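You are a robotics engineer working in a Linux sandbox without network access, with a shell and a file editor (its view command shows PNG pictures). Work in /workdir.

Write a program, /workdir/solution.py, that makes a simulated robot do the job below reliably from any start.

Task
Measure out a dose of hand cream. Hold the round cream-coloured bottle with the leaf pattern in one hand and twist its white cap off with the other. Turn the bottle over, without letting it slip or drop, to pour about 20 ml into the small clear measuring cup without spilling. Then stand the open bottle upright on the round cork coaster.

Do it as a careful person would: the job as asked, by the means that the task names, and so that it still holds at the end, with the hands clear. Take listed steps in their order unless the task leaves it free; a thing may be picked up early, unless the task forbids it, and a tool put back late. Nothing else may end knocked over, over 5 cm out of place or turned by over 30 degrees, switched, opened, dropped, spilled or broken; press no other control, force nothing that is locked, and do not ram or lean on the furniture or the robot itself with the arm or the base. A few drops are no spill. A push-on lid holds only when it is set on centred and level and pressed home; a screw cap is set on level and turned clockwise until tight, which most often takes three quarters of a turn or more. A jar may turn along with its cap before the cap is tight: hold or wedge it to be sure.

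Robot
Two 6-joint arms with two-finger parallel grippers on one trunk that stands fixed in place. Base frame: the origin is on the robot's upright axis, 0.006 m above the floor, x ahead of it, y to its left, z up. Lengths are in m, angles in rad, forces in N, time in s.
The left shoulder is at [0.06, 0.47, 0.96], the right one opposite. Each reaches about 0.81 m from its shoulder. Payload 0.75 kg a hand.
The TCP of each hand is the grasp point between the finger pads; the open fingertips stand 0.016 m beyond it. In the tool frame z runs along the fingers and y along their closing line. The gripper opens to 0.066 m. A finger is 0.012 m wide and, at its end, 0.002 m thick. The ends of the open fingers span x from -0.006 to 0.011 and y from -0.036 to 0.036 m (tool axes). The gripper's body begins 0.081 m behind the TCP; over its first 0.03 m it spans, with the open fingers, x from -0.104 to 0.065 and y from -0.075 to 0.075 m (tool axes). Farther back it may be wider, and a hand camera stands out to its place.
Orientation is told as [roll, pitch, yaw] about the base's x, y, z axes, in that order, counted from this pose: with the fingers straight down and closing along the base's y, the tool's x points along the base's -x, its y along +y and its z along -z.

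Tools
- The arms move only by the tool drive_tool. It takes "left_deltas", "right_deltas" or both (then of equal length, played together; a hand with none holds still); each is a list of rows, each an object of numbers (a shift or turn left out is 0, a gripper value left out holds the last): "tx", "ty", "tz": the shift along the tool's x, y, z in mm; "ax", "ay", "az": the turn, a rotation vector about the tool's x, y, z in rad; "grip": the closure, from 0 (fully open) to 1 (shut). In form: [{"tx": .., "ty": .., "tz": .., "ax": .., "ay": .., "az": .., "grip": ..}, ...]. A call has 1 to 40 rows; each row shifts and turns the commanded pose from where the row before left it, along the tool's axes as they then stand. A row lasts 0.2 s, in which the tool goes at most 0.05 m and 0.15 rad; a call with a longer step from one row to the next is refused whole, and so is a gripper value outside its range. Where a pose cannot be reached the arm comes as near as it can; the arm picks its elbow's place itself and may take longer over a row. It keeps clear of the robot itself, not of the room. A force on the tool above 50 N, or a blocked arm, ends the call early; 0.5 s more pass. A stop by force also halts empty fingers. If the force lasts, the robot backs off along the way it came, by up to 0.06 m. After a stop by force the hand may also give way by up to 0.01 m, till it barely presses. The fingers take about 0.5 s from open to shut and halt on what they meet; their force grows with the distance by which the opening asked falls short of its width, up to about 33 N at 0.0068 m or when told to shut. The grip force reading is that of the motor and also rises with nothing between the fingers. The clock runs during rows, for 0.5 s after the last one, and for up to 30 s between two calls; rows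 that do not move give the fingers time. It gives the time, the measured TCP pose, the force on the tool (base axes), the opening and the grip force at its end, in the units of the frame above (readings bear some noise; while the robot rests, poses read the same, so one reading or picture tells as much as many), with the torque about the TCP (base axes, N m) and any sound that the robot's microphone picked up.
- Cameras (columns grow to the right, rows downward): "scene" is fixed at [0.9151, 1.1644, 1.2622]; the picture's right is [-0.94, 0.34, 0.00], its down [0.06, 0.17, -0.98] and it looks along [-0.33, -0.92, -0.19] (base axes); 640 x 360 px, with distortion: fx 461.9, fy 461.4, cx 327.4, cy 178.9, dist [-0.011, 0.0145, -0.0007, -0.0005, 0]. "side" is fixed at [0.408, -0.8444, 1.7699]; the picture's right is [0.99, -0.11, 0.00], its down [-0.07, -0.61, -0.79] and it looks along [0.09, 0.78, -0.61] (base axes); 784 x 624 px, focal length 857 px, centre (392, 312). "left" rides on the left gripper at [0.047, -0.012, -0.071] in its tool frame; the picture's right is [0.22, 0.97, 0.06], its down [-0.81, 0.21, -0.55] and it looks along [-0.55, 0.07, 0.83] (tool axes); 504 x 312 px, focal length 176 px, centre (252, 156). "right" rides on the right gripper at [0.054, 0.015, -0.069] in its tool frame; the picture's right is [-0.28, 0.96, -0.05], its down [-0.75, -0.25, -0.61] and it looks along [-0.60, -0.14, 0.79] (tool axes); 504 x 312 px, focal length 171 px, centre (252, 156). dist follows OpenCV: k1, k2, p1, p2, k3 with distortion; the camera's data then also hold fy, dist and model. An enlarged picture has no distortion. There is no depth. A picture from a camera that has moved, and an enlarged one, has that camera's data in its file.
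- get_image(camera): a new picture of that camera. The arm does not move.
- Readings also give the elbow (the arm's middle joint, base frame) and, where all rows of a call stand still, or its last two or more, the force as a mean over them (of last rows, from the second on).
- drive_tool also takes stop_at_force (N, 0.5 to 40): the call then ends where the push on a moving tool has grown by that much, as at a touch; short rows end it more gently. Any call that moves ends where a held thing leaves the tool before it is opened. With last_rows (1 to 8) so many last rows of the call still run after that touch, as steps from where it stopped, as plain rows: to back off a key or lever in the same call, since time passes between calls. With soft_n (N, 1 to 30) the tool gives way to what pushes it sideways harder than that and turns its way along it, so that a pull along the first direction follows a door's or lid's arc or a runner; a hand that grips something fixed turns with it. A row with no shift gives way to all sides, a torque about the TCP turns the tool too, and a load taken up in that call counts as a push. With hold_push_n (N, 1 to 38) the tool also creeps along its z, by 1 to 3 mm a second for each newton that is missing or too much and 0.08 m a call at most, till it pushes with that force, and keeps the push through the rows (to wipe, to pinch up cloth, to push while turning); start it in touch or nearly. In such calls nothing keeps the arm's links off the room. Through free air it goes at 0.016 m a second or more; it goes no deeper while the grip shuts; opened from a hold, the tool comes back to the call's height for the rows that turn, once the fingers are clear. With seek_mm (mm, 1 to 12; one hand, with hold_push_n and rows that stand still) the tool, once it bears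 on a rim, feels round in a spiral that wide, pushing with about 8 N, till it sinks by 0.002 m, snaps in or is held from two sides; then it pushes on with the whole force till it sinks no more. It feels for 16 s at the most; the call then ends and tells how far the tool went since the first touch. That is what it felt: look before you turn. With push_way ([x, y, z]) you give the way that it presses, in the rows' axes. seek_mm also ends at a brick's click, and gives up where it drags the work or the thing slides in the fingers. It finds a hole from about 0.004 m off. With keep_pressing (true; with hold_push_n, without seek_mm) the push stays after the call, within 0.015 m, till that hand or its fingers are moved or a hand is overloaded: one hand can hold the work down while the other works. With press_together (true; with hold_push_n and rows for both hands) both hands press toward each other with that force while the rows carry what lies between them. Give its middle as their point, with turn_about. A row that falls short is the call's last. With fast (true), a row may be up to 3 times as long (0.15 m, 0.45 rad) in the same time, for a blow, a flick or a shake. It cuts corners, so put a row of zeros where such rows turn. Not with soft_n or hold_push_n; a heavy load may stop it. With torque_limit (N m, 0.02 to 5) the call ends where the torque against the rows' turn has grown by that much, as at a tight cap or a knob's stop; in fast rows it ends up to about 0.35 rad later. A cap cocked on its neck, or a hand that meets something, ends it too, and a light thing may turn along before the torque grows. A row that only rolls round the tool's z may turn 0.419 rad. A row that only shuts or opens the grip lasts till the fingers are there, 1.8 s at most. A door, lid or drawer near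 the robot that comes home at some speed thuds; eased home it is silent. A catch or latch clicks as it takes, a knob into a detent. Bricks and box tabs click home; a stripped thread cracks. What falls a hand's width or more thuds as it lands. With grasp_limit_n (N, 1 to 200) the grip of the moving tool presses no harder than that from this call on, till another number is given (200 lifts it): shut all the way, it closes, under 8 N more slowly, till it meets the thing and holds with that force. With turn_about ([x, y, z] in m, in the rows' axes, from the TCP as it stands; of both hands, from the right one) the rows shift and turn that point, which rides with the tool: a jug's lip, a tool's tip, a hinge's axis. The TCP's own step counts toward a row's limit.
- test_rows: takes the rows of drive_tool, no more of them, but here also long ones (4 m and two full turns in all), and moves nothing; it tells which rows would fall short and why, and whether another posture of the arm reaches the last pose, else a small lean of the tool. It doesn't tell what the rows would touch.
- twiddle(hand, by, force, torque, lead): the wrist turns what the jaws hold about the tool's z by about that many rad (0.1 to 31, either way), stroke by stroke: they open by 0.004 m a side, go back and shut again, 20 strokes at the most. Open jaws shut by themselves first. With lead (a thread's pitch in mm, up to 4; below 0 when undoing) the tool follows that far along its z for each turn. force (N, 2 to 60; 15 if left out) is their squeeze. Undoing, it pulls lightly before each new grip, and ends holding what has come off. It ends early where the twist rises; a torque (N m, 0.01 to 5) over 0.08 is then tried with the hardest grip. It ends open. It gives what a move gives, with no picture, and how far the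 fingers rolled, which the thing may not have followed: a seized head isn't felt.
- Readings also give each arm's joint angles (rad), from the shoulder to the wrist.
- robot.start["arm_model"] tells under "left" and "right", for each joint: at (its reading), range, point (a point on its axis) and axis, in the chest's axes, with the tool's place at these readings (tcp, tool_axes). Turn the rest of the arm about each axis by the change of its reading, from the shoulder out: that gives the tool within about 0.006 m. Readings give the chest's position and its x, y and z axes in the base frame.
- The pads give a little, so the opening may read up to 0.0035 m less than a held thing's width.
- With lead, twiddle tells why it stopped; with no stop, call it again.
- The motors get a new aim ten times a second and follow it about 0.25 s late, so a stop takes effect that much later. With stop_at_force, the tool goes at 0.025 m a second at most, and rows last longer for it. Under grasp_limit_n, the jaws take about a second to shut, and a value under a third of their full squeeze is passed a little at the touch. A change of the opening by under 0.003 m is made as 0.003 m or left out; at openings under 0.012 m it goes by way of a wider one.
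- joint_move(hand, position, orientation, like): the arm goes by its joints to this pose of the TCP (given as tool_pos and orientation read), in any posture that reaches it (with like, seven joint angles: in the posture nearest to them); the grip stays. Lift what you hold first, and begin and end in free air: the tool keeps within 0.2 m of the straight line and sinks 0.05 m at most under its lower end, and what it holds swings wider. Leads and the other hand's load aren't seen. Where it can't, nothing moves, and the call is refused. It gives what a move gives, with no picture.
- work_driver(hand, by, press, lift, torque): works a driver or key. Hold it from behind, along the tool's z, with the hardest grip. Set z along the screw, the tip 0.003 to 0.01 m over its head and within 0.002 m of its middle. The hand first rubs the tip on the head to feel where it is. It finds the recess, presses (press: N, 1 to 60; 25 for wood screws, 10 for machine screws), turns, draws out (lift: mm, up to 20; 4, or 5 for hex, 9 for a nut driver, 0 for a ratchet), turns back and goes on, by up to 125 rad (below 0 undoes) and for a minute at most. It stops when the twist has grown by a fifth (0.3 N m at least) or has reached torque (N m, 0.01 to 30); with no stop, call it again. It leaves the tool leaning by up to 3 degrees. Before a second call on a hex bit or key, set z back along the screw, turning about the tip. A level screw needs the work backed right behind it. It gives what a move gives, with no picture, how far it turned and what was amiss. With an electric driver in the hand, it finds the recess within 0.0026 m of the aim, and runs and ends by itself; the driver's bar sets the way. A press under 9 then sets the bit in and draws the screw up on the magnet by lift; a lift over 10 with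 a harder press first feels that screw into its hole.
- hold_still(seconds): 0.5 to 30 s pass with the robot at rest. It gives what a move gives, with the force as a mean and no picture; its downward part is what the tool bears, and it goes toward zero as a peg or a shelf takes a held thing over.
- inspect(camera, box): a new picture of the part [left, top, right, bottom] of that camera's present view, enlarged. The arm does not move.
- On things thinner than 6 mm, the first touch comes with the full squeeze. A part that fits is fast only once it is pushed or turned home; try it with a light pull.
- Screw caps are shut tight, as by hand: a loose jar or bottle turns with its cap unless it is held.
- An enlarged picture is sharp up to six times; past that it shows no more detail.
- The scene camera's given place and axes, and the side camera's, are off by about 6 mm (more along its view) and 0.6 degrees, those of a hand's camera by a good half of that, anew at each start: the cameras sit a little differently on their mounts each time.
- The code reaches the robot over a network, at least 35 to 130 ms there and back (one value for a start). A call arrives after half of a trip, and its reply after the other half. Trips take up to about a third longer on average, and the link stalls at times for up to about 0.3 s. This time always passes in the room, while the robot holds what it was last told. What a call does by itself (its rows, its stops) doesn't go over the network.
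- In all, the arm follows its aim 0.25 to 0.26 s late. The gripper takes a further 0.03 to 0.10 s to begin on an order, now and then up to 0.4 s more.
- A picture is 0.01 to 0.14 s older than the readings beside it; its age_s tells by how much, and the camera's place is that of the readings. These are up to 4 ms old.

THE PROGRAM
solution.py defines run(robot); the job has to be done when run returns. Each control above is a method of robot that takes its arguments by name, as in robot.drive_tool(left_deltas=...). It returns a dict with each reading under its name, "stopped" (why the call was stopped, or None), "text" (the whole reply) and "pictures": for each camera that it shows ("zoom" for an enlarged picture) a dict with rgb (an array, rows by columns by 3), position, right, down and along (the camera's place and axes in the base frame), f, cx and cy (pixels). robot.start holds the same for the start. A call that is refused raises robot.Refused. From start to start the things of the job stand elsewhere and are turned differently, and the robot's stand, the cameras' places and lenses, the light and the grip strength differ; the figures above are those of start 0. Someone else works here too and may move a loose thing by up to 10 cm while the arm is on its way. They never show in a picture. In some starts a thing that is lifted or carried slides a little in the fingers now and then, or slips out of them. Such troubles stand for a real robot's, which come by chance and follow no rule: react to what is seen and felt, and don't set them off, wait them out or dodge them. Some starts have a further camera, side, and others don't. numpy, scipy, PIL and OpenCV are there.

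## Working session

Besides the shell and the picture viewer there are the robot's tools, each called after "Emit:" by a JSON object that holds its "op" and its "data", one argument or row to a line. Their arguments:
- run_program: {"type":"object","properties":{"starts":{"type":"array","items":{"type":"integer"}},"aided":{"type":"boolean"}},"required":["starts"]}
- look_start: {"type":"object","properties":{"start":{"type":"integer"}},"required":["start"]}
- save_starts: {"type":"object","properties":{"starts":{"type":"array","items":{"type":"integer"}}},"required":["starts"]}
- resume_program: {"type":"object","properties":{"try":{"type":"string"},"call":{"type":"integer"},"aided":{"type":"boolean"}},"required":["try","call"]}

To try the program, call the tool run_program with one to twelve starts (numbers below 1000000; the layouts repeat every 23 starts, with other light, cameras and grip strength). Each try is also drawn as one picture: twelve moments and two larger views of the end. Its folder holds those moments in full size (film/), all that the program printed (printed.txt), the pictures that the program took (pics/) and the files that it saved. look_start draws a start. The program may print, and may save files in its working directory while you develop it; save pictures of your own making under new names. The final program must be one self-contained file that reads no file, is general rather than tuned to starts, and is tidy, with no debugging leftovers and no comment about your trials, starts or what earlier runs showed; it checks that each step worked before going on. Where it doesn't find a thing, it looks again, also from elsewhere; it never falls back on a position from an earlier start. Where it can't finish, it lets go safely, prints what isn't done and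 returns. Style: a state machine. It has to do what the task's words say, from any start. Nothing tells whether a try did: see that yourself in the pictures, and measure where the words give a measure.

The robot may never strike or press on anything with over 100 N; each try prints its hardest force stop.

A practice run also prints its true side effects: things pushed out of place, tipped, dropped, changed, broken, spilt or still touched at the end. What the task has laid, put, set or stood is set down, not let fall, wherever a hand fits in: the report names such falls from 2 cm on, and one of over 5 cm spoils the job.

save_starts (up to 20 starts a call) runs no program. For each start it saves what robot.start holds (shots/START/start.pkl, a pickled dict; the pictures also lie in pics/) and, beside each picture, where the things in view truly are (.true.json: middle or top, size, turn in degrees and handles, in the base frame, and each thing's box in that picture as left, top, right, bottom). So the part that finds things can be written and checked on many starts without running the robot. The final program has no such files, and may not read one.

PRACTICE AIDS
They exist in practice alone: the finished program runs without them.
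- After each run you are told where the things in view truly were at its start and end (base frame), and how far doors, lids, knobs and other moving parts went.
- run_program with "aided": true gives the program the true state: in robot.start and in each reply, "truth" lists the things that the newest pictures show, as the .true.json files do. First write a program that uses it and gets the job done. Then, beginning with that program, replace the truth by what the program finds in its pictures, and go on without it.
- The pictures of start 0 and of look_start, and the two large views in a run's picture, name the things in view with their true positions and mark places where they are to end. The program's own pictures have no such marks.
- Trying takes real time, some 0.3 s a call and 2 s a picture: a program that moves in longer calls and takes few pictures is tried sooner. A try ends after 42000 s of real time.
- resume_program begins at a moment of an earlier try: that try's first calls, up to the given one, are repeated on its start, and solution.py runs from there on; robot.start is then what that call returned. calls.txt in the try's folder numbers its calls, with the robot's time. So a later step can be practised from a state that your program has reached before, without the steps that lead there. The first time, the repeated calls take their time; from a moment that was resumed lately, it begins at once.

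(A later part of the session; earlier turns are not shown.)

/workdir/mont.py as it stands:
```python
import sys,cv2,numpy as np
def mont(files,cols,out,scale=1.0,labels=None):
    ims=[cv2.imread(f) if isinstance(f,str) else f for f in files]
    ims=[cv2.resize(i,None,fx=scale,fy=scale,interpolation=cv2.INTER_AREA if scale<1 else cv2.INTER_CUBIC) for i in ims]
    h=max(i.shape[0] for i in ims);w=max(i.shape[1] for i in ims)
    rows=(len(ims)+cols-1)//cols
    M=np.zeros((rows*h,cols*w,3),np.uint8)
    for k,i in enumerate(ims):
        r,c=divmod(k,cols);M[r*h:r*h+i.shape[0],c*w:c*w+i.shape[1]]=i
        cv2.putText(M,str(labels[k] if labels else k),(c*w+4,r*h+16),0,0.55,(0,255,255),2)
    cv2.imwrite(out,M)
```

```bash
cd /workdir; cat > tab.py <<'E'
import pickle,json,os,numpy as np
for s in sorted(map(int,os.listdir('shots'))):
    if s<40: continue
    d=pickle.load(open(f'shots/{s}/start.pkl','rb'))
    t={x['name']:x for x in json.load(open(f'shots/{s}/pics/000_scene.true.json'))['things']}
    print(s,s%23,'scene',d['pictures']['scene']['position'].round(2), d['pictures']['scene']['rgb'].shape, 'side', d['pictures']['side']['position'].round(2) if 'side' in d['pictures'] else None, d['pictures']['left']['rgb'].shape,d['pictures']['left']['f'])
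    print('     ',' | '.join(f"{k[:8]} {v.get('centre')} {v.get('size') if k!='lid' or 1 else ''}" for k,v in t.items() if k in('hand cream bottle','measuring cup','cork coaster','lid')))
E
python3 tab.py
cat > t2.py <<'E'
import pickle,json,os,numpy as np
from scipy.spatial.transform import Rotation as Ro
np.set_printoptions(precision=3,suppress=True,linewidth=200)
R0=np.diag([-1.,1,-1])
names=set()
for s in sorted(map(int,os.listdir('shots')))[:30]:
    d=pickle.load(open(f'shots/{s}/start.pkl','rb'))
    out=[]
    for h in('left','right'):
        R=Ro.from_euler('xyz',d[h+'_orientation']).as_matrix()@R0;p=np.array(d[h+'_tool_pos'])
        c=d['pictures'][h]
        e=[]
        for t in json.load(open(f'shots/{s}/pics/000_{h}.true.json'))['things']:
            names.add(t['name'])
            if 'box' in t and t['name'] in('lid','measuring cup'):
                v=np.array(t['centre'])-c['position'];u=np.array([v@c['right'],v@c['down']])/(v@c['along'])*c['f']+[c['cx'],c['cy']]
                b=t['box'];e.append((np.array([b[0]+b[2],b[1]+b[3]])/2-u).round(0))
        print(s,h,R.T@(c['position']-p),R.T@c['along'],R.T@c['right'],c['f'],e)
print(names)
E
python3 t2.py
```

```text
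100 8 scene [0.59 0.75 1.26] (360, 640, 3) side [ 0.55 -0.3   1.83] (312, 504, 3) 201.5
      hand cre [0.616, 0.055, 0.958] [0.06, 0.06, 0.168] | measurin [0.593, -0.271, 0.902] [0.048, 0.047, 0.055] | cork coa [0.577, 0.204, 0.877] [0.094, 0.094, 0.005] | lid [0.616, 0.055, 1.038] [0.03, 0.03, 0.016]
257 4 scene [ 0.49 -0.7   1.41] (360, 640, 3) side [ 0.68 -0.13  1.83] (312, 504, 3) 186.1
      hand cre [0.589, -0.041, 0.963] [0.06, 0.06, 0.168] | measurin [0.602, -0.164, 0.907] [0.048, 0.047, 0.055] | cork coa [0.665, 0.179, 0.881] [0.094, 0.094, 0.005] | lid [0.589, -0.041, 1.042] [0.03, 0.03, 0.016]
1003 14 scene [ 0.21 -0.78  1.33] (360, 640, 3) side [ 0.53 -0.09  1.88] (312, 504, 3) 179.8
      hand cre [0.444, 0.052, 0.967] [0.06, 0.06, 0.168] | measurin [0.569, -0.252, 0.911] [0.048, 0.047, 0.055] | cork coa [0.674, 0.059, 0.886] [0.094, 0.094, 0.005] | lid [0.444, 0.052, 1.047] [0.03, 0.03, 0.016]
4567 13 scene [0.61 0.71 1.35] (360, 640, 3) side [ 0.6  -0.28  1.84] (312, 504, 3) 194.2
      hand cre [0.631, -0.007, 0.966] [0.06, 0.06, 0.168] | measurin [0.567, -0.21, 0.909] [0.048, 0.047, 0.055] | cork coa [0.718, 0.139, 0.884] [0.094, 0.094, 0.005] | lid [0.631, -0.007, 1.045] [0.03, 0.03, 0.016]
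9999 17 scene [0.33 0.94 1.23] (360, 640, 3) side [0.74 0.72 1.67] (312, 504, 3) 172.3
      hand cre [0.602, -0.06, 0.965] [0.06, 0.06, 0.168] | measurin [0.485, -0.261, 0.909] [0.048, 0.047, 0.055] | cork coa [0.704, 0.121, 0.884] [0.094, 0.094, 0.005] | lid [0.602, -0.06, 1.045] [0.03, 0.03, 0.016]
12345 17 scene [ 0.6  -0.78  1.4 ] (360, 640, 3) side [ 0.51 -0.35  1.83] (312, 504, 3) 183.9
      hand cre [0.602, -0.06, 0.965] [0.06, 0.06, 0.168] | measurin [0.485, -0.261, 0.909] [0.048, 0.047, 0.055] | cork coa [0.703, 0.121, 0.884] [0.094, 0.094, 0.005] | lid [0.602, -0.06, 1.045] [0.03, 0.03, 0.016]
54321 18 scene [0.02 1.1  1.42] (360, 640, 3) side [ 0.53 -0.19  2.02] (312, 504, 3) 186.5
      hand cre [0.5, 0.299, 0.973] [0.06, 0.06, 0.168] | measurin [0.722, 0.143, 0.916] [0.048, 0.047, 0.055] | cork coa [0.681, 0.333, 0.891] [0.094, 0.094, 0.005] | lid [0.5, 0.299, 1.052] [0.03, 0.03, 0.016]
77777 14 scene [0.59 0.66 1.37] (360, 640, 3) side [ 0.06 -0.58  1.56] (312, 504, 3) 167.4
      hand cre [0.444, 0.052, 0.967] [0.06, 0.06, 0.168] | measurin [0.569, -0.252, 0.911] [0.048, 0.047, 0.055] | cork coa [0.674, 0.059, 0.886] [0.094, 0.094, 0.005] | lid [0.444, 0.052, 1.047] [0.03, 0.03, 0.016]
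100001 20 scene [0.21 1.27 1.3 ] (360, 640, 3) side [0.75 1.   1.94] (312, 504, 3) 169.4
      hand cre [0.672, -0.086, 0.971] [0.06, 0.06, 0.168] | measurin [0.592, -0.113, 0.915] [0.048, 0.047, 0.055] | cork coa [0.518, 0.102, 0.889] [0.094, 0.094, 0.005]
222222 19 scene [0.85 1.22 1.31] (360, 640, 3) side [0.58 0.6  1.77] (312, 504, 3) 199.1
      hand cre [0.414, -0.102, 0.956] [0.06, 0.06, 0.168] | measurin [0.548, -0.217, 0.9] [0.048, 0.047, 0.055] | cork coa [0.68, -0.053, 0.874] [0.094, 0.094, 0.005] | lid [0.414, -0.102, 1.035] [0.03, 0.03, 0.016]
271828 14 scene [0.47 0.7  1.26] (360, 640, 3) side [ 0.29 -0.74  1.48] (312, 504, 3) 196.7
      hand cre [0.444, 0.052, 0.967] [0.06, 0.06, 0.168] | measurin [0.569, -0.252, 0.911] [0.048, 0.047, 0.055] | cork coa [0.674, 0.059, 0.886] [0.094, 0.094, 0.005] | lid [0.444, 0.052, 1.047] [0.03, 0.03, 0.016]
314159 2 scene [0.72 0.94 1.39] (360, 640, 3) side [ 0.68 -0.01  2.11] (312, 504, 3) 183.2
      hand cre [0.463, -0.482, 0.963] [0.06, 0.06, 0.168] | measurin [0.756, -0.508, 0.906] [0.048, 0.047, 0.055] | cork coa [0.558, -0.392, 0.881] [0.094, 0.094, 0.005] | lid [0.463, -0.482, 1.042] [0.03, 0.03, 0.016]
333334 18 scene [0.13 0.76 1.39] (360, 640, 3) side [ 0.61 -0.03  2.03] (312, 504, 3) 198.5
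      hand cre [0.5, 0.299, 0.973] [0.06, 0.06, 0.168] | measurin [0.722, 0.143, 0.916] [0.048, 0.047, 0.055] | cork coa [0.681, 0.333, 0.891] [0.094, 0.094, 0.005] | lid [0.5, 0.299, 1.052] [0.03, 0.03, 0.016]
456789 9 scene [0.55 1.14 1.31] (360, 640, 3) side [ 0.45 -0.73  1.89] (312, 504, 3) 177.0
      hand cre [0.488, 0.114, 0.96] [0.06, 0.06, 0.168] | measurin [0.572, -0.043, 0.904] [0.048, 0.047, 0.055] | cork coa [0.685, 0.077, 0.879] [0.094, 0.094, 0.005] | lid [0.488, 0.114, 1.04] [0.03, 0.03, 0.016]
500000 3 scene [0.72 0.99 1.54] (360, 640, 3) side [ 0.62 -0.19  1.97] (312, 504, 3) 191.1
      hand cre [0.527, 0.127, 0.97] [0.06, 0.06, 0.168] | measurin [0.628, -0.15, 0.913] [0.048, 0.047, 0.055] | cork coa [0.742, 0.139, 0.888] [0.094, 0.094, 0.005] | lid [0.527, 0.127, 1.049] [0.03, 0.03, 0.016]
612345 16 scene [0.5  0.94 1.28] (360, 640, 3) side [ 0.28 -1.03  1.83] (312, 504, 3) 203.6
      hand cre [0.623, -0.408, 0.963] [0.06, 0.06, 0.168] | measurin [0.711, -0.358, 0.906] [0.048, 0.047, 0.055] | cork coa [0.581, -0.192, 0.881] [0.094, 0.094, 0.005] | lid [0.623, -0.408, 1.042] [0.03, 0.03, 0.016]
700007 2 scene [ 0.   -0.86  1.47] (360, 640, 3) side [ 0.7  -0.21  2.1 ] (312, 504, 3) 173.9
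      hand cre [0.463, -0.482, 0.963] [0.06, 0.06, 0.168] | measurin [0.756, -0.508, 0.906] [0.048, 0.047, 0.055] | cork coa [0.558, -0.392, 0.881] [0.094, 0.094, 0.005] | lid [0.463, -0.482, 1.042] [0.03, 0.03, 0.016]
812346 9 scene [0.31 0.63 1.29] (360, 640, 3) side [0.71 0.05 1.86] (312, 504, 3) 173.6
      hand cre [0.488, 0.114, 0.96] [0.06, 0.06, 0.168] | measurin [0.572, -0.043, 0.904] [0.048, 0.047, 0.055] | cork coa [0.685, 0.077, 0.879] [0.094, 0.094, 0.005] | lid [0.488, 0.114, 1.04] [0.03, 0.03, 0.016]
900001 11 scene [0.63 0.91 1.42] (360, 640, 3) side [0.67 0.35 1.9 ] (312, 504, 3) 206.7
      hand cre [0.636, -0.08, 0.972] [0.06, 0.06, 0.168] | measurin [0.501, -0.127, 0.916] [0.048, 0.047, 0.055] | cork coa [0.701, 0.085, 0.891] [0.094, 0.094, 0.005] | lid [0.636, -0.08, 1.052] [0.03, 0.03, 0.016]
999999 5 scene [0.74 0.92 1.45] (360, 640, 3) side [0.4  0.12 2.07] (312, 504, 3) 191.1
      hand cre [0.625, -0.26, 0.963] [0.06, 0.06, 0.168] | measurin [0.757, -0.367, 0.907] [0.048, 0.047, 0.055] | cork coa [0.602, -0.125, 0.881] [0.094, 0.094, 0.005] | lid [0.625, -0.26, 1.042] [0.03, 0.03, 0.016]
0 left [ 0.046 -0.012 -0.072] [-0.549  0.075  0.833] [0.219 0.974 0.056] 175.9 [array([ -2., -10.])]
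0 right [ 0.054  0.016 -0.068] [-0.602 -0.135  0.787] [-0.277  0.96  -0.047] 170.7 [array([-1., -5.]), array([-4., -8.])]
1 left [ 0.053 -0.013 -0.075] [-0.556  0.147  0.818] [0.299 0.954 0.032] 189.1 []
1 right [ 0.046  0.01  -0.068] [-0.648 -0.126  0.751] [-0.185  0.983  0.005] 168.0 [array([-5.,  1.]), array([-7.,  0.])]
2 left [ 0.052 -0.016 -0.074] [-0.588  0.119  0.8  ] [ 0.163  0.986 -0.027] 180.4 []
2 right [ 0.055  0.02  -0.072] [-0.528 -0.168  0.833] [-0.198  0.978  0.072] 178.4 [array([-8., -7.]), array([-5., -8.])]
3 left [ 0.052 -0.01  -0.07 ] [-0.539  0.143  0.83 ] [ 0.221  0.975 -0.025] 165.7 []
3 right [ 0.055  0.014 -0.069] [-0.617 -0.113  0.779] [-0.242  0.969 -0.051] 172.6 [array([-3.,  0.])]
4 left [ 0.049 -0.012 -0.073] [-0.569  0.183  0.802] [ 0.289  0.957 -0.014] 183.1 []
4 right [ 0.049  0.01  -0.07 ] [-0.545 -0.192  0.816] [-0.205  0.974  0.092] 171.5 [array([  9., -10.]), array([ 10., -14.])]
5 left [ 0.047 -0.007 -0.07 ] [-0.619  0.099  0.779] [0.179 0.984 0.017] 172.6 []
5 right [ 0.056  0.019 -0.072] [-0.602 -0.228  0.765] [-0.327  0.945  0.025] 209.5 [array([9., 1.]), array([ 3., -0.])]
6 left [ 0.049 -0.012 -0.073] [-0.6    0.095  0.794] [ 0.148  0.989 -0.006] 198.2 [array([-8., -3.]), array([ 4., -6.])]
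6 right [ 0.047  0.015 -0.072] [-0.613 -0.214  0.76 ] [-0.21   0.972  0.104] 165.7 []
7 left [ 0.057 -0.01  -0.073] [-0.539  0.152  0.828] [ 0.204  0.978 -0.047] 187.8 []
7 right [ 0.058  0.011 -0.071] [-0.551 -0.194  0.812] [-0.287  0.957  0.034] 187.8 [array([-1.,  9.])]
8 left [ 0.053 -0.008 -0.07 ] [-0.53   0.127  0.838] [ 0.226  0.974 -0.004] 193.3 [array([-6., -3.])]
8 right [ 0.045  0.016 -0.07 ] [-0.592 -0.093  0.801] [-0.146  0.989  0.007] 205.6 [array([-2.,  3.])]
9 left [ 0.046 -0.015 -0.071] [-0.515  0.209  0.831] [ 0.226  0.969 -0.103] 172.7 []
9 right [ 0.056  0.011 -0.07 ] [-0.562 -0.22   0.797] [-0.323  0.946  0.033] 199.2 [array([-6.,  2.]), array([-17.,  14.])]
10 left [ 0.054 -0.014 -0.075] [-0.581  0.114  0.806] [0.209 0.978 0.012] 184.5 []
10 right [ 0.054  0.019 -0.071] [-0.53  -0.167  0.831] [-0.283  0.959  0.012] 182.5 [array([-4., 15.]), array([ 4., 13.])]
11 left [ 0.047 -0.012 -0.074] [-0.628  0.114  0.77 ] [0.245 0.968 0.057] 169.0 []
11 right [ 0.056  0.017 -0.072] [-0.563 -0.169  0.809] [-0.327  0.945 -0.03 ] 205.7 [array([ 5., -2.]), array([ 6., -6.])]
12 left [ 0.05  -0.02  -0.073] [-0.613  0.095  0.784] [0.21  0.977 0.046] 179.7 []
12 right [ 0.047  0.011 -0.07 ] [-0.589 -0.187  0.786] [-0.295  0.955  0.006] 189.6 [array([-8.,  6.]), array([-11.,   3.])]
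13 left [ 0.052 -0.008 -0.073] [-0.531  0.172  0.83 ] [ 0.282  0.959 -0.019] 186.9 [array([-4.,  9.])]
13 right [ 0.05   0.015 -0.072] [-0.569 -0.117  0.814] [-0.201  0.98   0.001] 177.7 [array([-1., -3.]), array([-2., -7.])]
14 left [ 0.05  -0.008 -0.07 ] [-0.5    0.185  0.846] [ 0.219  0.972 -0.083] 203.4 [array([-9., -5.])]
14 right [ 0.054  0.017 -0.071] [-0.548 -0.14   0.824] [-0.24   0.971  0.005] 202.6 [array([-8.,  9.])]
15 left [ 0.052 -0.017 -0.072] [-0.577  0.189  0.795] [0.333 0.943 0.018] 184.2 []
15 right [ 0.059  0.01  -0.073] [-0.593 -0.173  0.787] [-0.201  0.977  0.063] 197.9 [array([-2., 17.]), array([ 6., 13.])]
16 left [ 0.05  -0.009 -0.069] [-0.578  0.219  0.786] [ 0.331  0.944 -0.02 ] 196.7 []
16 right [ 0.056  0.009 -0.072] [-0.582 -0.126  0.803] [-0.2    0.98   0.008] 207.4 [array([-2.,  7.]), array([-4.,  5.])]
17 left [ 0.05  -0.016 -0.072] [-0.544  0.187  0.818] [ 0.216  0.973 -0.079] 196.2 []
17 right [ 0.052  0.01  -0.068] [-0.615 -0.119  0.779] [-0.282  0.957 -0.076] 208.7 [array([-9.,  9.]), array([-7.,  2.])]
18 left [ 0.046 -0.014 -0.07 ] [-0.548  0.111  0.829] [ 0.177  0.984 -0.015] 176.0 [array([24., 12.]), array([19., 11.])]
18 right [ 0.055  0.018 -0.071] [-0.549 -0.18   0.816] [-0.318  0.948 -0.004] 185.0 []
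19 left [ 0.05  -0.007 -0.074] [-0.556  0.124  0.822] [0.253 0.967 0.025] 181.1 [array([-5.,  5.])]
19 right [ 0.055  0.011 -0.069] [-0.57  -0.092  0.816] [-0.157  0.988  0.002] 167.0 [array([4., 8.])]
20 left [ 0.054 -0.009 -0.069] [-0.628  0.119  0.769] [0.284 0.955 0.085] 186.0 [array([ 9., -1.])]
20 right [ 0.051  0.011 -0.071] [-0.579 -0.22   0.785] [-0.367  0.93  -0.009] 195.5 []
21 left [ 0.049 -0.008 -0.071] [-0.583  0.157  0.797] [ 0.238  0.971 -0.016] 203.1 [array([-7., -8.])]
21 right [ 0.049  0.013 -0.071] [-0.516 -0.132  0.846] [-0.23   0.973  0.012] 206.8 [array([-1.,  2.]), array([-3., -1.])]
22 left [ 0.052 -0.015 -0.073] [-0.632  0.124  0.765] [ 0.187  0.982 -0.004] 187.7 []
22 right [ 0.058  0.012 -0.072] [-0.506 -0.188  0.842] [-0.304  0.952  0.03 ] 201.8 [array([-3., -5.]), array([-9., -4.])]
23 left [ 0.053 -0.015 -0.07 ] [-0.61   0.124  0.782] [ 0.187  0.982 -0.01 ] 167.0 []
23 right [ 0.049  0.013 -0.068] [-0.634 -0.182  0.751] [-0.304  0.952 -0.026] 183.3 [array([-0., -5.]), array([-2., -7.])]
24 left [ 0.049 -0.012 -0.072] [-0.544  0.092  0.834] [0.277 0.958 0.075] 186.4 [array([1., 3.])]
24 right [ 0.05   0.007 -0.068] [-0.549 -0.174  0.818] [-0.245  0.969  0.042] 206.8 [array([-8.,  5.]), array([-13.,   6.])]
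25 left [ 0.049 -0.013 -0.074] [-0.611  0.12   0.783] [0.246 0.968 0.044] 182.8 []
25 right [ 0.057  0.012 -0.071] [-0.609 -0.18   0.772] [-0.258  0.966  0.022] 207.9 [array([-7., -5.]), array([-5., -6.])]
26 left [ 0.054 -0.011 -0.072] [-0.579  0.156  0.8  ] [ 0.243  0.97  -0.013] 187.7 [array([10.,  5.])]
26 right [ 0.05   0.015 -0.072] [-0.575 -0.096  0.813] [-0.26   0.963 -0.069] 203.0 [array([ 1., -0.]), array([11.,  4.])]
27 left [ 0.05  -0.013 -0.07 ] [-0.594  0.152  0.79 ] [ 0.201  0.979 -0.038] 170.4 []
27 right [ 0.052  0.008 -0.072] [-0.556 -0.176  0.813] [-0.241  0.97   0.045] 186.9 []
28 left [ 0.049 -0.009 -0.07 ] [-0.617  0.09   0.782] [0.195 0.98  0.041] 174.9 []
28 right [ 0.052  0.013 -0.071] [-0.524 -0.135  0.841] [-0.194  0.98   0.036] 197.2 [array([5., 2.]), array([6., 1.])]
29 left [ 0.051 -0.01  -0.074] [-0.536  0.207  0.819] [ 0.274  0.96  -0.063] 199.2 [array([-8., -2.]), array([ 3., -5.])]
29 right [ 0.05   0.011 -0.069] [-0.538 -0.074  0.84 ] [-0.238  0.969 -0.068] 180.9 []
{'rechargeable lantern', 'table lamp', 'table lamp switch', 'measuring cup', 'lid', 'hand cream bottle', 'cork coaster', 'lantern switch'}
```

```bash
cd /workdir; cat > t3.py <<'E'
import pickle,json,os,numpy as np
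for s in range(23):
    t={}
    for c in('scene','side','left','right'):
        for k in (s,s+23):
            if os.path.exists(f'shots/{k}'): t.update({x['name']:x for x in json.load(open(f'shots/{k}/pics/000_{c}.true.json'))['things']})
    o=[]
    for k in('hand cream bottle','measuring cup','cork coaster'):
        p=np.array(t[k]['centre'][:2]);o.append('%s (%.2f %.2f) L%.3f R%.3f'%(k[-6:],*p,np.hypot(*(p-[.06,.47])),np.hypot(*(p-[.06,-.47]))))
    b,c,k=[np.array(t[k]['centre'][:2]) for k in('hand cream bottle','measuring cup','cork coaster')]
    print(s,' | '.join(o),'z',t['measuring cup']['foot_top_z'][0],'bc %.2f bk %.2f ck %.2f'%(np.hypot(*(b-c)),np.hypot(*(b-k)),np.hypot(*(c-k))),t.get('rechargeable lantern',{}).get('centre'),t.get('table lamp',{}).get('centre'))
E
python3 t3.py
cat > t4.py <<'E'
# top-down views of the sideboard
import pickle,json,numpy as np,cv2
from mont import mont
ims=[];L=[]
for s in range(23):
    best=None
    for k in (s,s+23):
        if k>39: continue
        d=pickle.load(open(f'shots/{k}/start.pkl','rb'));c=d['pictures']['side']
        if best is None or c['along'][2]<best['along'][2]: best=c
    c=best
    z=json.load(open(f'shots/{s}/pics/000_side.true.json'))['things'][0]['foot_top_z'][0]
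    Y,X=np.meshgrid(np.arange(0.9,-0.9,-0.004),np.arange(1.0,0.0,-0.004))
    P=np.stack([X,Y,np.full_like(X,z)],-1)-c['position']
    u=(P@c['right'])/(P@c['along'])*c['f']+c['cx'];v=(P@c['down'])/(P@c['along'])*c['f']+c['cy']
    im=cv2.remap(c['rgb'][...,::-1].copy(),u.astype('f4'),v.astype('f4'),1)
    im=cv2.convertScaleAbs(im,alpha=1.6)
    for x in(0.4,0.8): cv2.line(im,(0,int((1-x)/.004)),(450,int((1-x)/.004)),(0,255,0))
    for y in(-.47,0,.47): cv2.line(im,(int((.9-y)/.004),0),(int((.9-y)/.004),250),(0,255,0))
    ims.append(im)
mont(ims,4,'v/a.png')
E
python3 t4.py
```

```text
0 bottle (0.60 -0.02) L0.727 R0.701 | ng cup (0.71 -0.12) L0.878 R0.736 | oaster (0.66 0.24) L0.644 R0.929 z 0.874 bc 0.15 bk 0.27 ck 0.36 None None
1 bottle (0.47 -0.03) L0.651 R0.601 | ng cup (0.62 -0.16) L0.843 R0.640 | oaster (0.70 0.12) L0.734 R0.870 z 0.878 bc 0.19 bk 0.27 ck 0.29 None None
2 bottle (0.46 -0.48) L1.034 R0.403 | ng cup (0.76 -0.51) L1.200 R0.697 | oaster (0.56 -0.39) L0.996 R0.504 z 0.879 bc 0.29 bk 0.13 ck 0.23 [0.484, 0.249, 0.994] None
3 bottle (0.53 0.13) L0.579 R0.758 | ng cup (0.63 -0.15) L0.841 R0.652 | oaster (0.74 0.14) L0.758 R0.914 z 0.886 bc 0.29 bk 0.22 ck 0.31 [0.571, 0.642, 1.001] None
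4 bottle (0.59 -0.04) L0.736 R0.681 | ng cup (0.60 -0.16) L0.834 R0.622 | oaster (0.67 0.18) L0.671 R0.887 z 0.879 bc 0.12 bk 0.23 ck 0.35 None None
5 bottle (0.62 -0.26) L0.923 R0.603 | ng cup (0.76 -0.37) L1.089 R0.705 | oaster (0.60 -0.12) L0.805 R0.642 z 0.879 bc 0.17 bk 0.14 ck 0.29 [0.522, 0.377, 0.994] None
6 bottle (0.69 0.15) L0.703 R0.884 | ng cup (0.53 0.14) L0.573 R0.764 | oaster (0.68 0.29) L0.646 R0.977 z 0.876 bc 0.16 bk 0.13 ck 0.21 None None
7 bottle (0.43 -0.04) L0.636 R0.567 | ng cup (0.74 -0.20) L0.955 R0.733 | oaster (0.55 0.02) L0.661 R0.690 z 0.876 bc 0.34 bk 0.13 ck 0.29 None None
8 bottle (0.62 0.06) L0.694 R0.765 | ng cup (0.59 -0.27) L0.913 R0.569 | oaster (0.58 0.20) L0.581 R0.849 z 0.874 bc 0.33 bk 0.15 ck 0.48 None None
9 bottle (0.49 0.11) L0.557 R0.724 | ng cup (0.57 -0.04) L0.725 R0.667 | oaster (0.69 0.08) L0.738 R0.831 z 0.876 bc 0.18 bk 0.20 ck 0.16 [0.518, 0.615, 0.991] None
10 bottle (0.61 -0.10) L0.793 R0.666 | ng cup (0.58 -0.37) L0.986 R0.530 | oaster (0.52 0.12) L0.581 R0.746 z 0.871 bc 0.27 bk 0.23 ck 0.49 [0.523, 0.533, 0.986] None
11 bottle (0.64 -0.08) L0.796 R0.696 | ng cup (0.50 -0.13) L0.742 R0.559 | oaster (0.70 0.09) L0.748 R0.848 z 0.888 bc 0.14 bk 0.18 ck 0.29 None None
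12 bottle (0.50 0.00) L0.647 R0.647 | ng cup (0.63 -0.03) L0.755 R0.718 | oaster (0.58 0.27) L0.560 R0.902 z 0.882 bc 0.13 bk 0.28 ck 0.30 None None
13 bottle (0.63 -0.01) L0.745 R0.734 | ng cup (0.57 -0.21) L0.848 R0.570 | oaster (0.72 0.14) L0.737 R0.897 z 0.882 bc 0.21 bk 0.17 ck 0.38 None None
14 bottle (0.44 0.05) L0.568 R0.648 | ng cup (0.57 -0.25) L0.883 R0.554 | oaster (0.67 0.06) L0.739 R0.810 z 0.883 bc 0.33 bk 0.23 ck 0.33 None None
15 bottle (0.48 -0.17) L0.770 R0.513 | ng cup (0.65 -0.36) L1.014 R0.600 | oaster (0.60 0.06) L0.679 R0.762 z 0.871 bc 0.25 bk 0.27 ck 0.42 [0.601, 0.552, 0.986] None
16 bottle (0.62 -0.41) L1.042 R0.567 | ng cup (0.71 -0.36) L1.052 R0.661 | oaster (0.58 -0.19) L0.842 R0.591 z 0.879 bc 0.10 bk 0.22 ck 0.21 [0.449, 0.304, 0.994] None
17 bottle (0.60 -0.06) L0.758 R0.680 | ng cup (0.48 -0.26) L0.846 R0.474 | oaster (0.70 0.12) L0.732 R0.874 z 0.881 bc 0.23 bk 0.21 ck 0.44 [0.589, 0.645, 0.996] None
18 bottle (0.50 0.30) L0.472 R0.886 | ng cup (0.72 0.14) L0.738 R0.902 | oaster (0.68 0.33) L0.636 R1.015 z 0.889 bc 0.27 bk 0.18 ck 0.19 None [0.65, -0.418, 1.099]
19 bottle (0.41 -0.10) L0.672 R0.511 | ng cup (0.55 -0.22) L0.843 R0.550 | oaster (0.68 -0.05) L0.811 R0.747 z 0.872 bc 0.18 bk 0.27 ck 0.21 None None
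20 bottle (0.67 -0.09) L0.827 R0.722 | ng cup (0.59 -0.11) L0.789 R0.641 | oaster (0.52 0.10) L0.588 R0.733 z 0.887 bc 0.08 bk 0.24 ck 0.23 None None
21 bottle (0.57 0.00) L0.689 R0.693 | ng cup (0.72 -0.17) L0.920 R0.729 | oaster (0.71 0.16) L0.723 R0.911 z 0.878 bc 0.23 bk 0.22 ck 0.33 None None
22 bottle (0.53 -0.06) L0.707 R0.626 | ng cup (0.66 -0.10) L0.826 R0.708 | oaster (0.56 0.06) L0.644 R0.728 z 0.87 bc 0.14 bk 0.12 ck 0.19 None None
```

View /workdir/v/a.png

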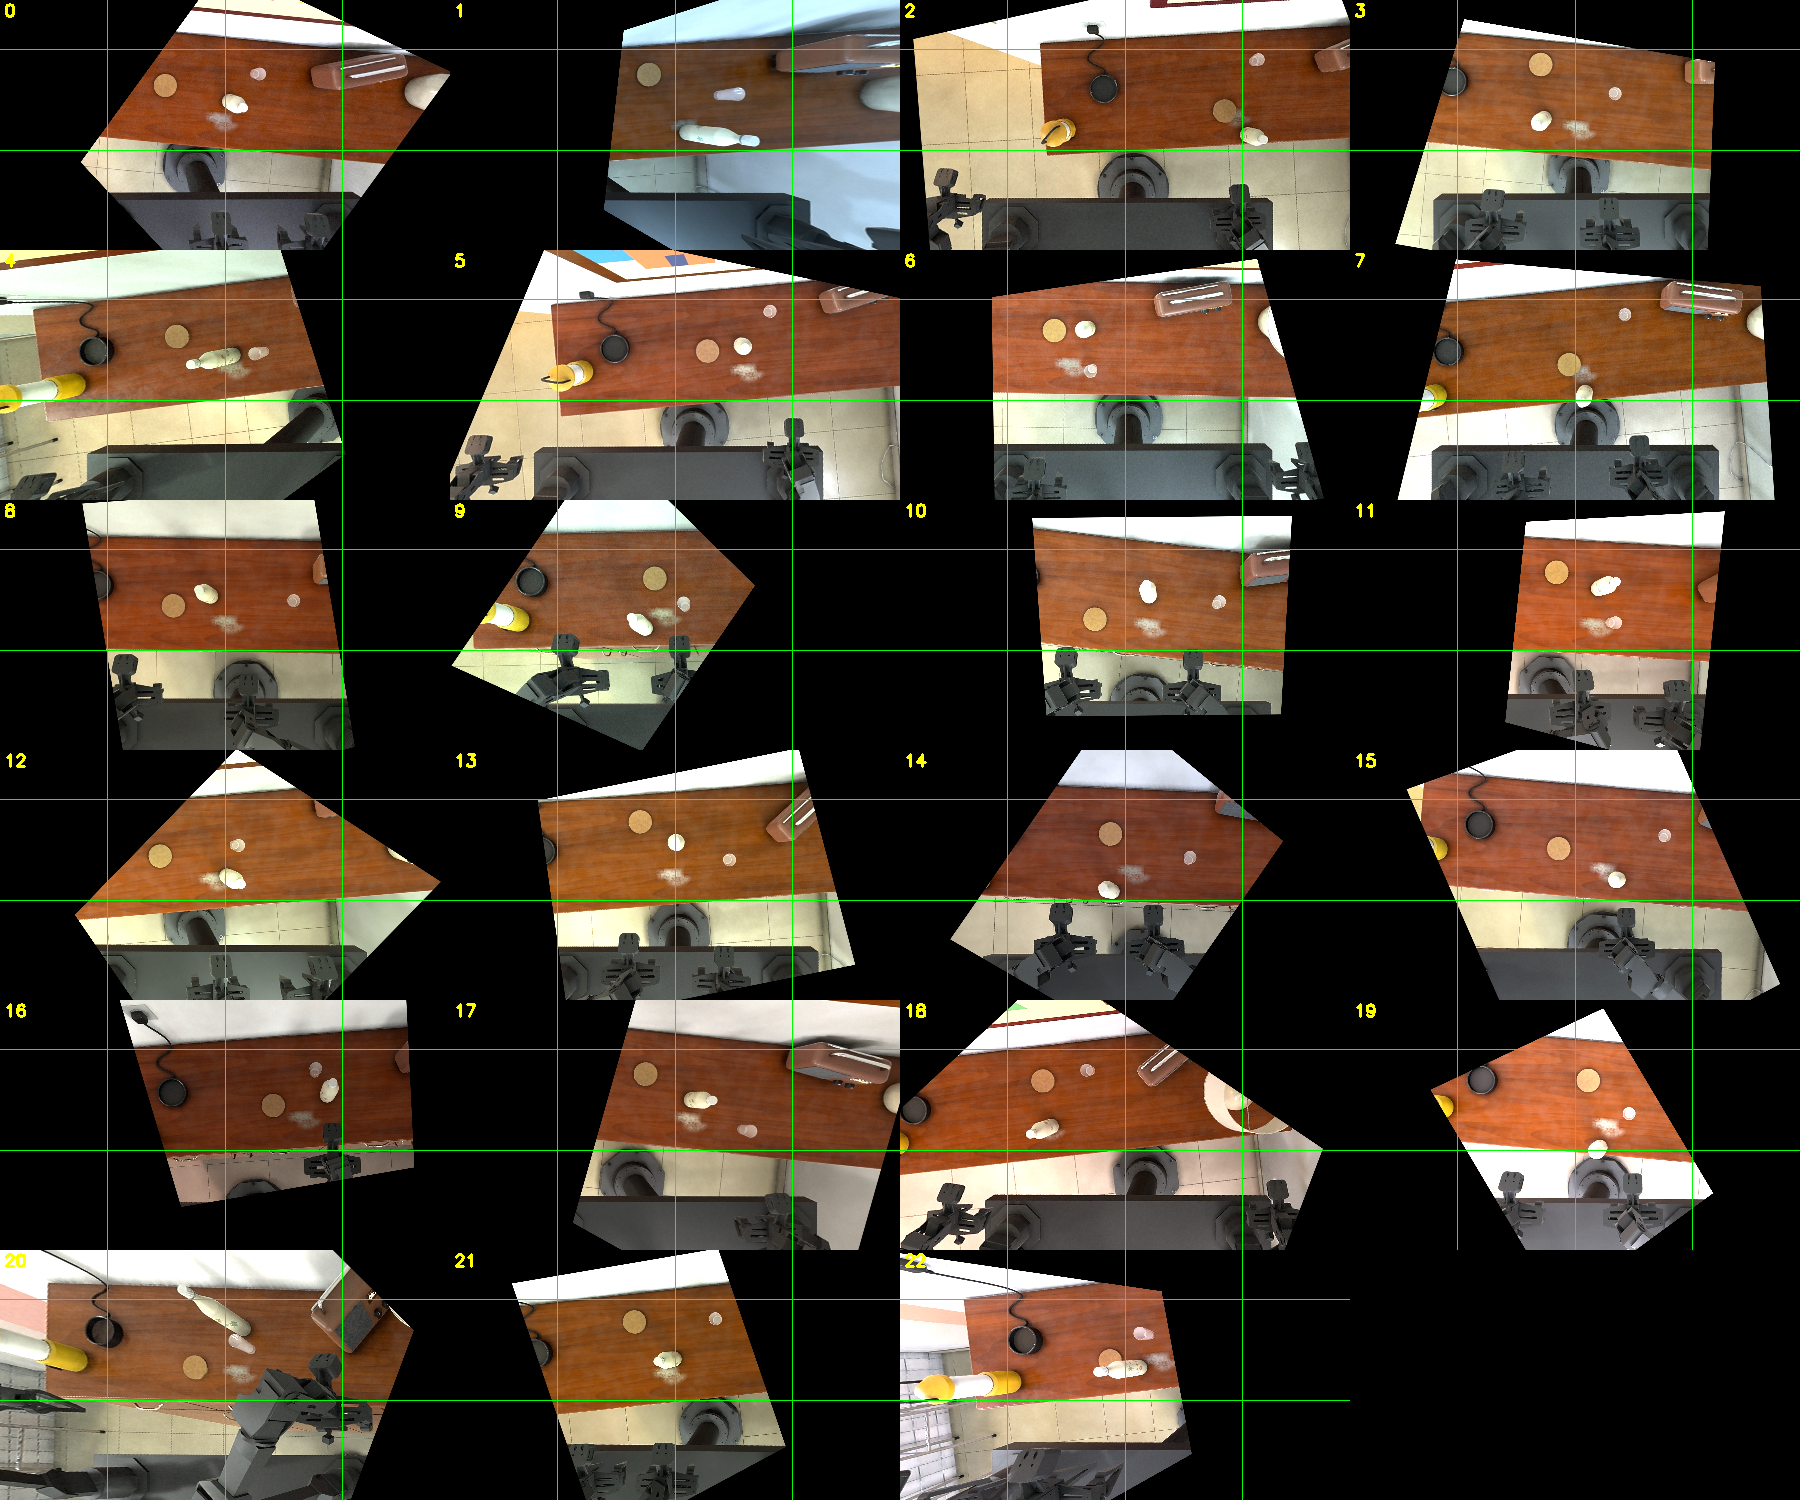

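```bash
cd /workdir; cat > xl.py <<'E'
import numpy as np, cv2, pickle
from scipy.spatial.transform import Rotation as Ro
np.set_printoptions(precision=4,suppress=True,linewidth=200)
R0=np.diag([-1.,1,-1]); rad=np.radians
SH={'left':np.array([.06,.47,.96]),'right':np.array([.06,-.47,.96])}
def rotv(v): return Ro.from_rotvec(v).as_matrix()
def logr(R): return Ro.from_matrix(R).as_rotvec()
def frame(hand,p,pitch,roll):
    d=np.asarray(p)-SH[hand];t=np.arctan2(d[1],d[0])
    z=np.array([np.cos(pitch)*np.cos(t),np.cos(pitch)*np.sin(t),-np.sin(pitch)]);y=np.array([-np.sin(t),np.cos(t),0])
    return np.column_stack([np.cross(y,z),y,z])@rotv([0,0,roll])
class X:
    def __init__(s,robot):
        s.r=robot;s.last=robot.start;s.cmd={h:s.pose(h) for h in SH};s.q={};s.log=[]
    def pose(s,h): return np.array(s.last[h+'_tool_pos']),Ro.from_euler('xyz',s.last[h+'_orientation']).as_matrix()@R0
    def call(s,name,**k):
        r=getattr(s.r,name)(**k)
        if 'time_s' in r and 'left_tool_pos' in r: s.last=r
        s.truth={t['name']:t for t in r.get('truth',[])}
        if r['stopped']: print('STOPPED',name,r['stopped'])
        return r
    def show(s,h,tag=''):
        r=s.last;p,R=s.pose(h)
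        print(tag,r['time_s'],h,p,'err',((p-s.cmd[h][0])*1e3).round(1),np.degrees(logr(s.cmd[h][1].T@R)).round(1),'F',r[h+'_contact_force'],'T',r[h+'_wrist_torque'],'w',r[h+'_gripper_width'],r[h+'_gripper_force'],'q',r[h+'_joint angles'])
    def tr(s,h=None):
        for n in('hand cream bottle','lid'):
            t=s.truth.get(n)
            if t:
                e=''
                if h: p,R=s.pose(h);e=(R.T@(np.array(t['centre'])-p)*1e3).round(1)
                print('      ',{k:v for k,v in t.items() if k not in('size','box')},e)
    def jump(s,h,p,pitch,roll):
        R=frame(h,p,pitch,roll)
        s.call('joint_move',hand=h,position=[float(x) for x in p],orientation=[float(x) for x in Ro.from_matrix(R@R0).as_euler('xyz')])
        s.cmd[h]=(np.array(p,float),R);s.q[h]=np.r_[p,pitch,roll]
    def rows(s,h,poses,grip=None):
        out=[];p,R=s.cmd[h]
        for p2,R2 in poses:
            d=R.T@(p2-p)*1e3;a=logr(R.T@R2)
            row=dict(zip(('tx','ty','tz','ax','ay','az'),map(float,np.r_[d,a])))
            if grip is not None: row['grip']=grip
            out.append(row);p,R=p2,R2
        s.cmd[h]=(p,R);return out
    def go(s,h,p,pitch,roll,step=.03,turn=.11,grip=None,rest=0,**k):
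        a=s.q[h];b=np.r_[p,pitch,roll]
        n=max(1,int(np.ceil(max(np.linalg.norm((b-a)[:3])/step,np.linalg.norm((b-a)[3:])/turn+np.linalg.norm((b-a)[:2])/.3/.14*.5))))
        qs=[a+(b-a)*(i+1)/n for i in range(n)]+[b]*rest
        rows=s.rows(h,[(q[:3],frame(h,q[:3],q[3],q[4])) for q in qs],grip);s.q[h]=b
        for i in range(0,len(rows),40): r=s.call('drive_tool',**{h+'_deltas':rows[i:i+40]},**k)
        return r
    def grip(s,h,g,**k): return s.call('drive_tool',**{h+'_deltas':[{'grip':g},{}]},**k)
    def pic(s,cam,box=None,tag=''):
        r=s.call('get_image',camera=cam) if box is None else s.call('inspect',camera=cam,box=[float(x) for x in box])
        c=r['pictures'][cam if box is None else 'zoom']
        s.log.append(dict(cam=cam,tag=tag,pic=c,box=box,truth=s.truth,state={k:v for k,v in s.last.items() if k not in('pictures','text','truth')}))
        return c
    def camnow(s,cam):
        c=dict(s.r.start['pictures'][cam]) if not hasattr(s,'c0') else dict(s.c0[cam])
        if cam in SH:
            st=getattr(s,'st0',s.r.start)
            p0=np.array(st[cam+'_tool_pos']);Q=Ro.from_euler('xyz',st[cam+'_orientation']).as_matrix()@R0
            p,R=s.pose(cam);M=R@Q.T
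            c['position']=p+M@(c['position']-p0)
            for k in('right','down','along'): c[k]=M@c[k]
        return c
    def zoom(s,cam,P,r,tag=''):
        c=s.camnow(cam);v=np.asarray(P)-c['position'];z=v@c['along'];u=np.array([v@c['right'],v@c['down']])/z*c['f']+[c['cx'],c['cy']]
        h=r/z*c['f'];H,W=c['rgb'].shape[:2]
        b=[max(0,u[0]-h),max(0,u[1]-h),min(W,u[0]+h),min(H,u[1]+h)]
        if z<0 or b[2]-b[0]<10 or b[3]-b[1]<10: print('not in view',cam,tag);return None
        return s.pic(cam,b,tag)
    def save(s): pickle.dump(s.log,open('log.pkl','wb'))
E
cat > solution.py <<'E'
import sys; sys.path.insert(0,'/workdir')
from xl import *
def run(robot):
    x=X(robot);T={t['name']:t for t in robot.start['truth']}
    B=np.array(T['hand cream bottle']['centre']);zt=T['hand cream bottle']['foot_top_z'][0]
    h='right'
    G=np.r_[B[:2],zt+.085];al=rad(20)
    z=frame(h,G,al,0)[:,2]
    x.jump('left',[.33,.2,1.2],rad(70),0);x.show('left')
    x.pic('left')
    x.jump(h,G-z*.15+[0,0,.12],rad(60),0);x.show(h);x.pic(h)
    x.go(h,G-z*.12,rad(35),0);x.show(h);x.pic(h)
    for d in(.12,.08,.05):
        x.go(h,G-z*d,al,0);x.show(h);x.pic(h)
    x.go('left',[.5,.2,1.1],rad(20),rad(170));x.show('left');x.pic('left')
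    x.go('left',[.35,.2,1.2],rad(20),rad(170));x.show('left');x.pic('left')
    p,R=x.pose(h)
    for c in('left','scene','side'): x.zoom(c,p-R[:,2]*.07,.16)
    x.go('left',[.45,.4,1.25],rad(0),0);x.show('left')
    p,R=x.pose('left')
    x.zoom('scene',p-R[:,2]*.08,.14)
    x.go('left',[.45,.4,1.25],rad(0),rad(90));x.show('left')
    x.zoom('scene',p-R[:,2]*.08,.14)
    x.pic('left');x.pic('left',[170,80,370,180])
    x.grip('left',1);x.show('left');x.pic('left');x.pic('left',[220,100,320,160])
    x.save()
E
cat > showlog.py <<'E'
import sys,pickle,glob
from mont import mont
d=sorted(glob.glob('runs/*'))[-1] if len(sys.argv)<2 or sys.argv[1]=='-' else glob.glob('runs/'+sys.argv[1]+'*')[0]
L=pickle.load(open(d+'/log.pkl','rb'))
idx=list(range(len(L))) if len(sys.argv)<3 else list(eval(sys.argv[2]))
idx=[i for i in idx if i<len(L)]
import cv2
ims=[L[i]['pic']['rgb'][...,::-1].copy() for i in idx]
ims=[cv2.resize(i,None,fx=360/i.shape[0],fy=360/i.shape[0],interpolation=cv2.INTER_AREA) if i.shape[0]>360 else i for i in ims]
mont(ims,int(sys.argv[3]) if len(sys.argv)>3 else 3,'v/a.png',labels=[f"{i} {L[i]['cam']} {L[i]['tag']}" for i in idx]);print(d,len(L))
E
```

```text
(no output)
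```

Emit:
{"op": "run_program", "data": {
  "starts": [1],
  "aided": true
}}

```text
start 1: the program ran to its end; ended at 29 s after 28 calls; force stops 0; side effects: none; picture: runs/005_start1/film.png
truly, at the start (base frame, m): hand cream bottle middle [0.473, -0.033, 0.962], turned -23.0 degrees; measuring cup middle [0.62, -0.16, 0.906], turned 147.0 degrees; cork coaster middle [0.703, 0.116, 0.88], turned 76.0 degrees; lid middle [0.473, -0.033, 1.041], turned -23.0 degrees
truly, at the end (base frame, m): hand cream bottle middle [0.473, -0.033, 0.962], turned -23.0 degrees; measuring cup middle [0.62, -0.16, 0.906], turned 147.0 degrees; cork coaster middle [0.703, 0.116, 0.88], turned 76.0 degrees; lid middle [0.473, -0.033, 1.041], turned -23.0 degrees; second sideboard drawer middle [0.524, 0.071, 0.74], slid to 0.0 (shut 0.0, open 0.288); rechargeable lantern middle [0.443, 0.626, 0.993], turned -34.0 degrees; lantern dock plug middle [0.79, 0.498, 1.098], turned -86.0 degrees; lantern switch middle [0.415, 0.585, 0.913], turned to -7.0 degrees (shut -7.0, open 7.0); third sideboard drawer middle [0.555, -0.353, 0.74], slid to 0.0 (shut 0.0, open 0.288); lantern dock middle [0.594, 0.484, 0.888], turned -86.0 degrees; lantern dock cord middle [0.745, 0.505, 0.929]
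truly, parts that move: second sideboard drawer slides from 0 (shut) to 288 (open) mm: 0 at the start, 0 to 0 on the way, 0 at the end; third sideboard drawer slides from 0 (shut) to 288 (open) mm: 0 at the start, 0 to 0 on the way, 0 at the end; lantern switch turns from -7 (shut) to 7 (open) degrees: -7 at the start, -7 to -7 on the way, -7 at the end
 1.5 left [0.3339 0.1939 1.1884] err [  3.9  -6.1 -11.6] [ 0.   2.1 -0.3] F [10.6, -13.0, 15.1] T [0.23, 0.25, 0.03] w 0.066 0.1 q [0.791, -0.026, 0.0, 1.197, 0.0, 1.66, 0.009]
 3.2 right [ 0.3777 -0.1302  1.1174] err [  1.5   5.2 -16.9] [-0.1  2.5  0.1] F [12.1, 14.5, 8.4] T [-0.23, 0.36, 0.0] w 0.066 0.1 q [0.819, 0.052, 0.0, 1.391, -0.002, 1.218, 0.007]
 4.8 right [ 0.3944 -0.1157  1.0038] err [-1.1 -0.7 -0.2] [0.  0.8 0.2] F [1.5, 0.2, 5.7] T [-0.22, 0.22, -0.04] w 0.066 0.1 q [0.817, 0.0, 0.0, 2.054, -0.03, 0.141, 0.033]
 6.2 right [ 0.3951 -0.1148  1.0029] err [-0.4  0.2 -1.1] [-0.2  0.7 -0.2] F [1.6, 0.7, 7.8] T [-0.39, 0.33, 0.05] w 0.066 0.1 q [0.813, 0.019, 0.0, 2.217, -0.012, -0.305, 0.007]
 7.2 right [ 0.4188 -0.0917  0.9819] err [-2.6 -4.1 -8.5] [0.2 1.5 0. ] F [-7.4, -9.5, 3.1] T [-0.38, 0.31, 0.05] w 0.066 0.1 q [0.813, 0.155, 0.0, 2.11, 0.014, -0.319, -0.014]
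 8.2 right [ 0.4378 -0.0713  0.9726] err [-2.9 -4.2 -7.5] [ 0.1  1.3 -0.1] F [-9.2, -9.0, 1.8] T [0.04, 0.07, -0.03] w 0.066 0.1 q [0.813, 0.25, 0.0, 2.011, 0.012, -0.318, -0.014]
 15.1 left [0.4997 0.1992 1.0987] err [-0.3 -0.8 -1.3] [ 0.1 -0.5 -0.4] F [0.7, -1.1, 6.3] T [0.11, 0.35, 0.11] w 0.066 0.0 q [0.553, -0.051, 0.0, 1.939, -0.093, 0.04, -2.866]
 17.1 left [0.3555 0.197  1.1857] err [  5.5  -3.  -14.3] [ 0.7 -1.8 -0.4] F [3.6, -2.9, -3.9] T [-0.15, -0.27, 0.01] w 0.066 0.0 q [0.747, -0.471, 0.0, 2.023, -0.005, 0.4, -2.958]
 23.9 left [0.4495 0.3983 1.2436] err [-0.5 -1.7 -6.4] [0.4 0.9 0.5] F [-6.4, 1.8, -1.8] T [0.27, 0.36, -0.08] w 0.066 0.1 q [0.18, -0.543, 0.0, 2.115, 0.18, 0.016, -0.188]
 27.5 left [0.4505 0.4001 1.2427] err [ 0.5  0.1 -7.3] [ 0.9  0.2 -0.6] F [-8.6, 3.9, -8.4] T [-0.17, -0.25, -0.2] w 0.066 0.1 q [0.18, -0.539, 0.0, 2.117, -0.595, 0.012, -0.965]
 29.1 left [0.4505 0.3997 1.2431] err [ 0.5 -0.3 -6.9] [ 0.8  0.1 -0. ] F [-6.4, 0.9, -1.1] T [0.12, 0.29, 0.26] w 0.0 23.2 q [0.182, -0.539, 0.0, 2.117, -0.607, 0.009, -0.965]
```

```bash
cd /workdir; python3 showlog.py; cat $(ls -d runs/*|tail -1)/printed.txt
```

```text
runs/005_start1 17
 1.5 left [0.3339 0.1939 1.1884] err [  3.9  -6.1 -11.6] [ 0.   2.1 -0.3] F [10.6, -13.0, 15.1] T [0.23, 0.25, 0.03] w 0.066 0.1 q [0.791, -0.026, 0.0, 1.197, 0.0, 1.66, 0.009]
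 3.2 right [ 0.3777 -0.1302  1.1174] err [  1.5   5.2 -16.9] [-0.1  2.5  0.1] F [12.1, 14.5, 8.4] T [-0.23, 0.36, 0.0] w 0.066 0.1 q [0.819, 0.052, 0.0, 1.391, -0.002, 1.218, 0.007]
 4.8 right [ 0.3944 -0.1157  1.0038] err [-1.1 -0.7 -0.2] [0.  0.8 0.2] F [1.5, 0.2, 5.7] T [-0.22, 0.22, -0.04] w 0.066 0.1 q [0.817, 0.0, 0.0, 2.054, -0.03, 0.141, 0.033]
 6.2 right [ 0.3951 -0.1148  1.0029] err [-0.4  0.2 -1.1] [-0.2  0.7 -0.2] F [1.6, 0.7, 7.8] T [-0.39, 0.33, 0.05] w 0.066 0.1 q [0.813, 0.019, 0.0, 2.217, -0.012, -0.305, 0.007]
 7.2 right [ 0.4188 -0.0917  0.9819] err [-2.6 -4.1 -8.5] [0.2 1.5 0. ] F [-7.4, -9.5, 3.1] T [-0.38, 0.31, 0.05] w 0.066 0.1 q [0.813, 0.155, 0.0, 2.11, 0.014, -0.319, -0.014]
 8.2 right [ 0.4378 -0.0713  0.9726] err [-2.9 -4.2 -7.5] [ 0.1  1.3 -0.1] F [-9.2, -9.0, 1.8] T [0.04, 0.07, -0.03] w 0.066 0.1 q [0.813, 0.25, 0.0, 2.011, 0.012, -0.318, -0.014]
 15.1 left [0.4997 0.1992 1.0987] err [-0.3 -0.8 -1.3] [ 0.1 -0.5 -0.4] F [0.7, -1.1, 6.3] T [0.11, 0.35, 0.11] w 0.066 0.0 q [0.553, -0.051, 0.0, 1.939, -0.093, 0.04, -2.866]
 17.1 left [0.3555 0.197  1.1857] err [  5.5  -3.  -14.3] [ 0.7 -1.8 -0.4] F [3.6, -2.9, -3.9] T [-0.15, -0.27, 0.01] w 0.066 0.0 q [0.747, -0.471, 0.0, 2.023, -0.005, 0.4, -2.958]
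 23.9 left [0.4495 0.3983 1.2436] err [-0.5 -1.7 -6.4] [0.4 0.9 0.5] F [-6.4, 1.8, -1.8] T [0.27, 0.36, -0.08] w 0.066 0.1 q [0.18, -0.543, 0.0, 2.115, 0.18, 0.016, -0.188]
 27.5 left [0.4505 0.4001 1.2427] err [ 0.5  0.1 -7.3] [ 0.9  0.2 -0.6] F [-8.6, 3.9, -8.4] T [-0.17, -0.25, -0.2] w 0.066 0.1 q [0.18, -0.539, 0.0, 2.117, -0.595, 0.012, -0.965]
 29.1 left [0.4505 0.3997 1.2431] err [ 0.5 -0.3 -6.9] [ 0.8  0.1 -0. ] F [-6.4, 0.9, -1.1] T [0.12, 0.29, 0.26] w 0.0 23.2 q [0.182, -0.539, 0.0, 2.117, -0.607, 0.009, -0.965]
```

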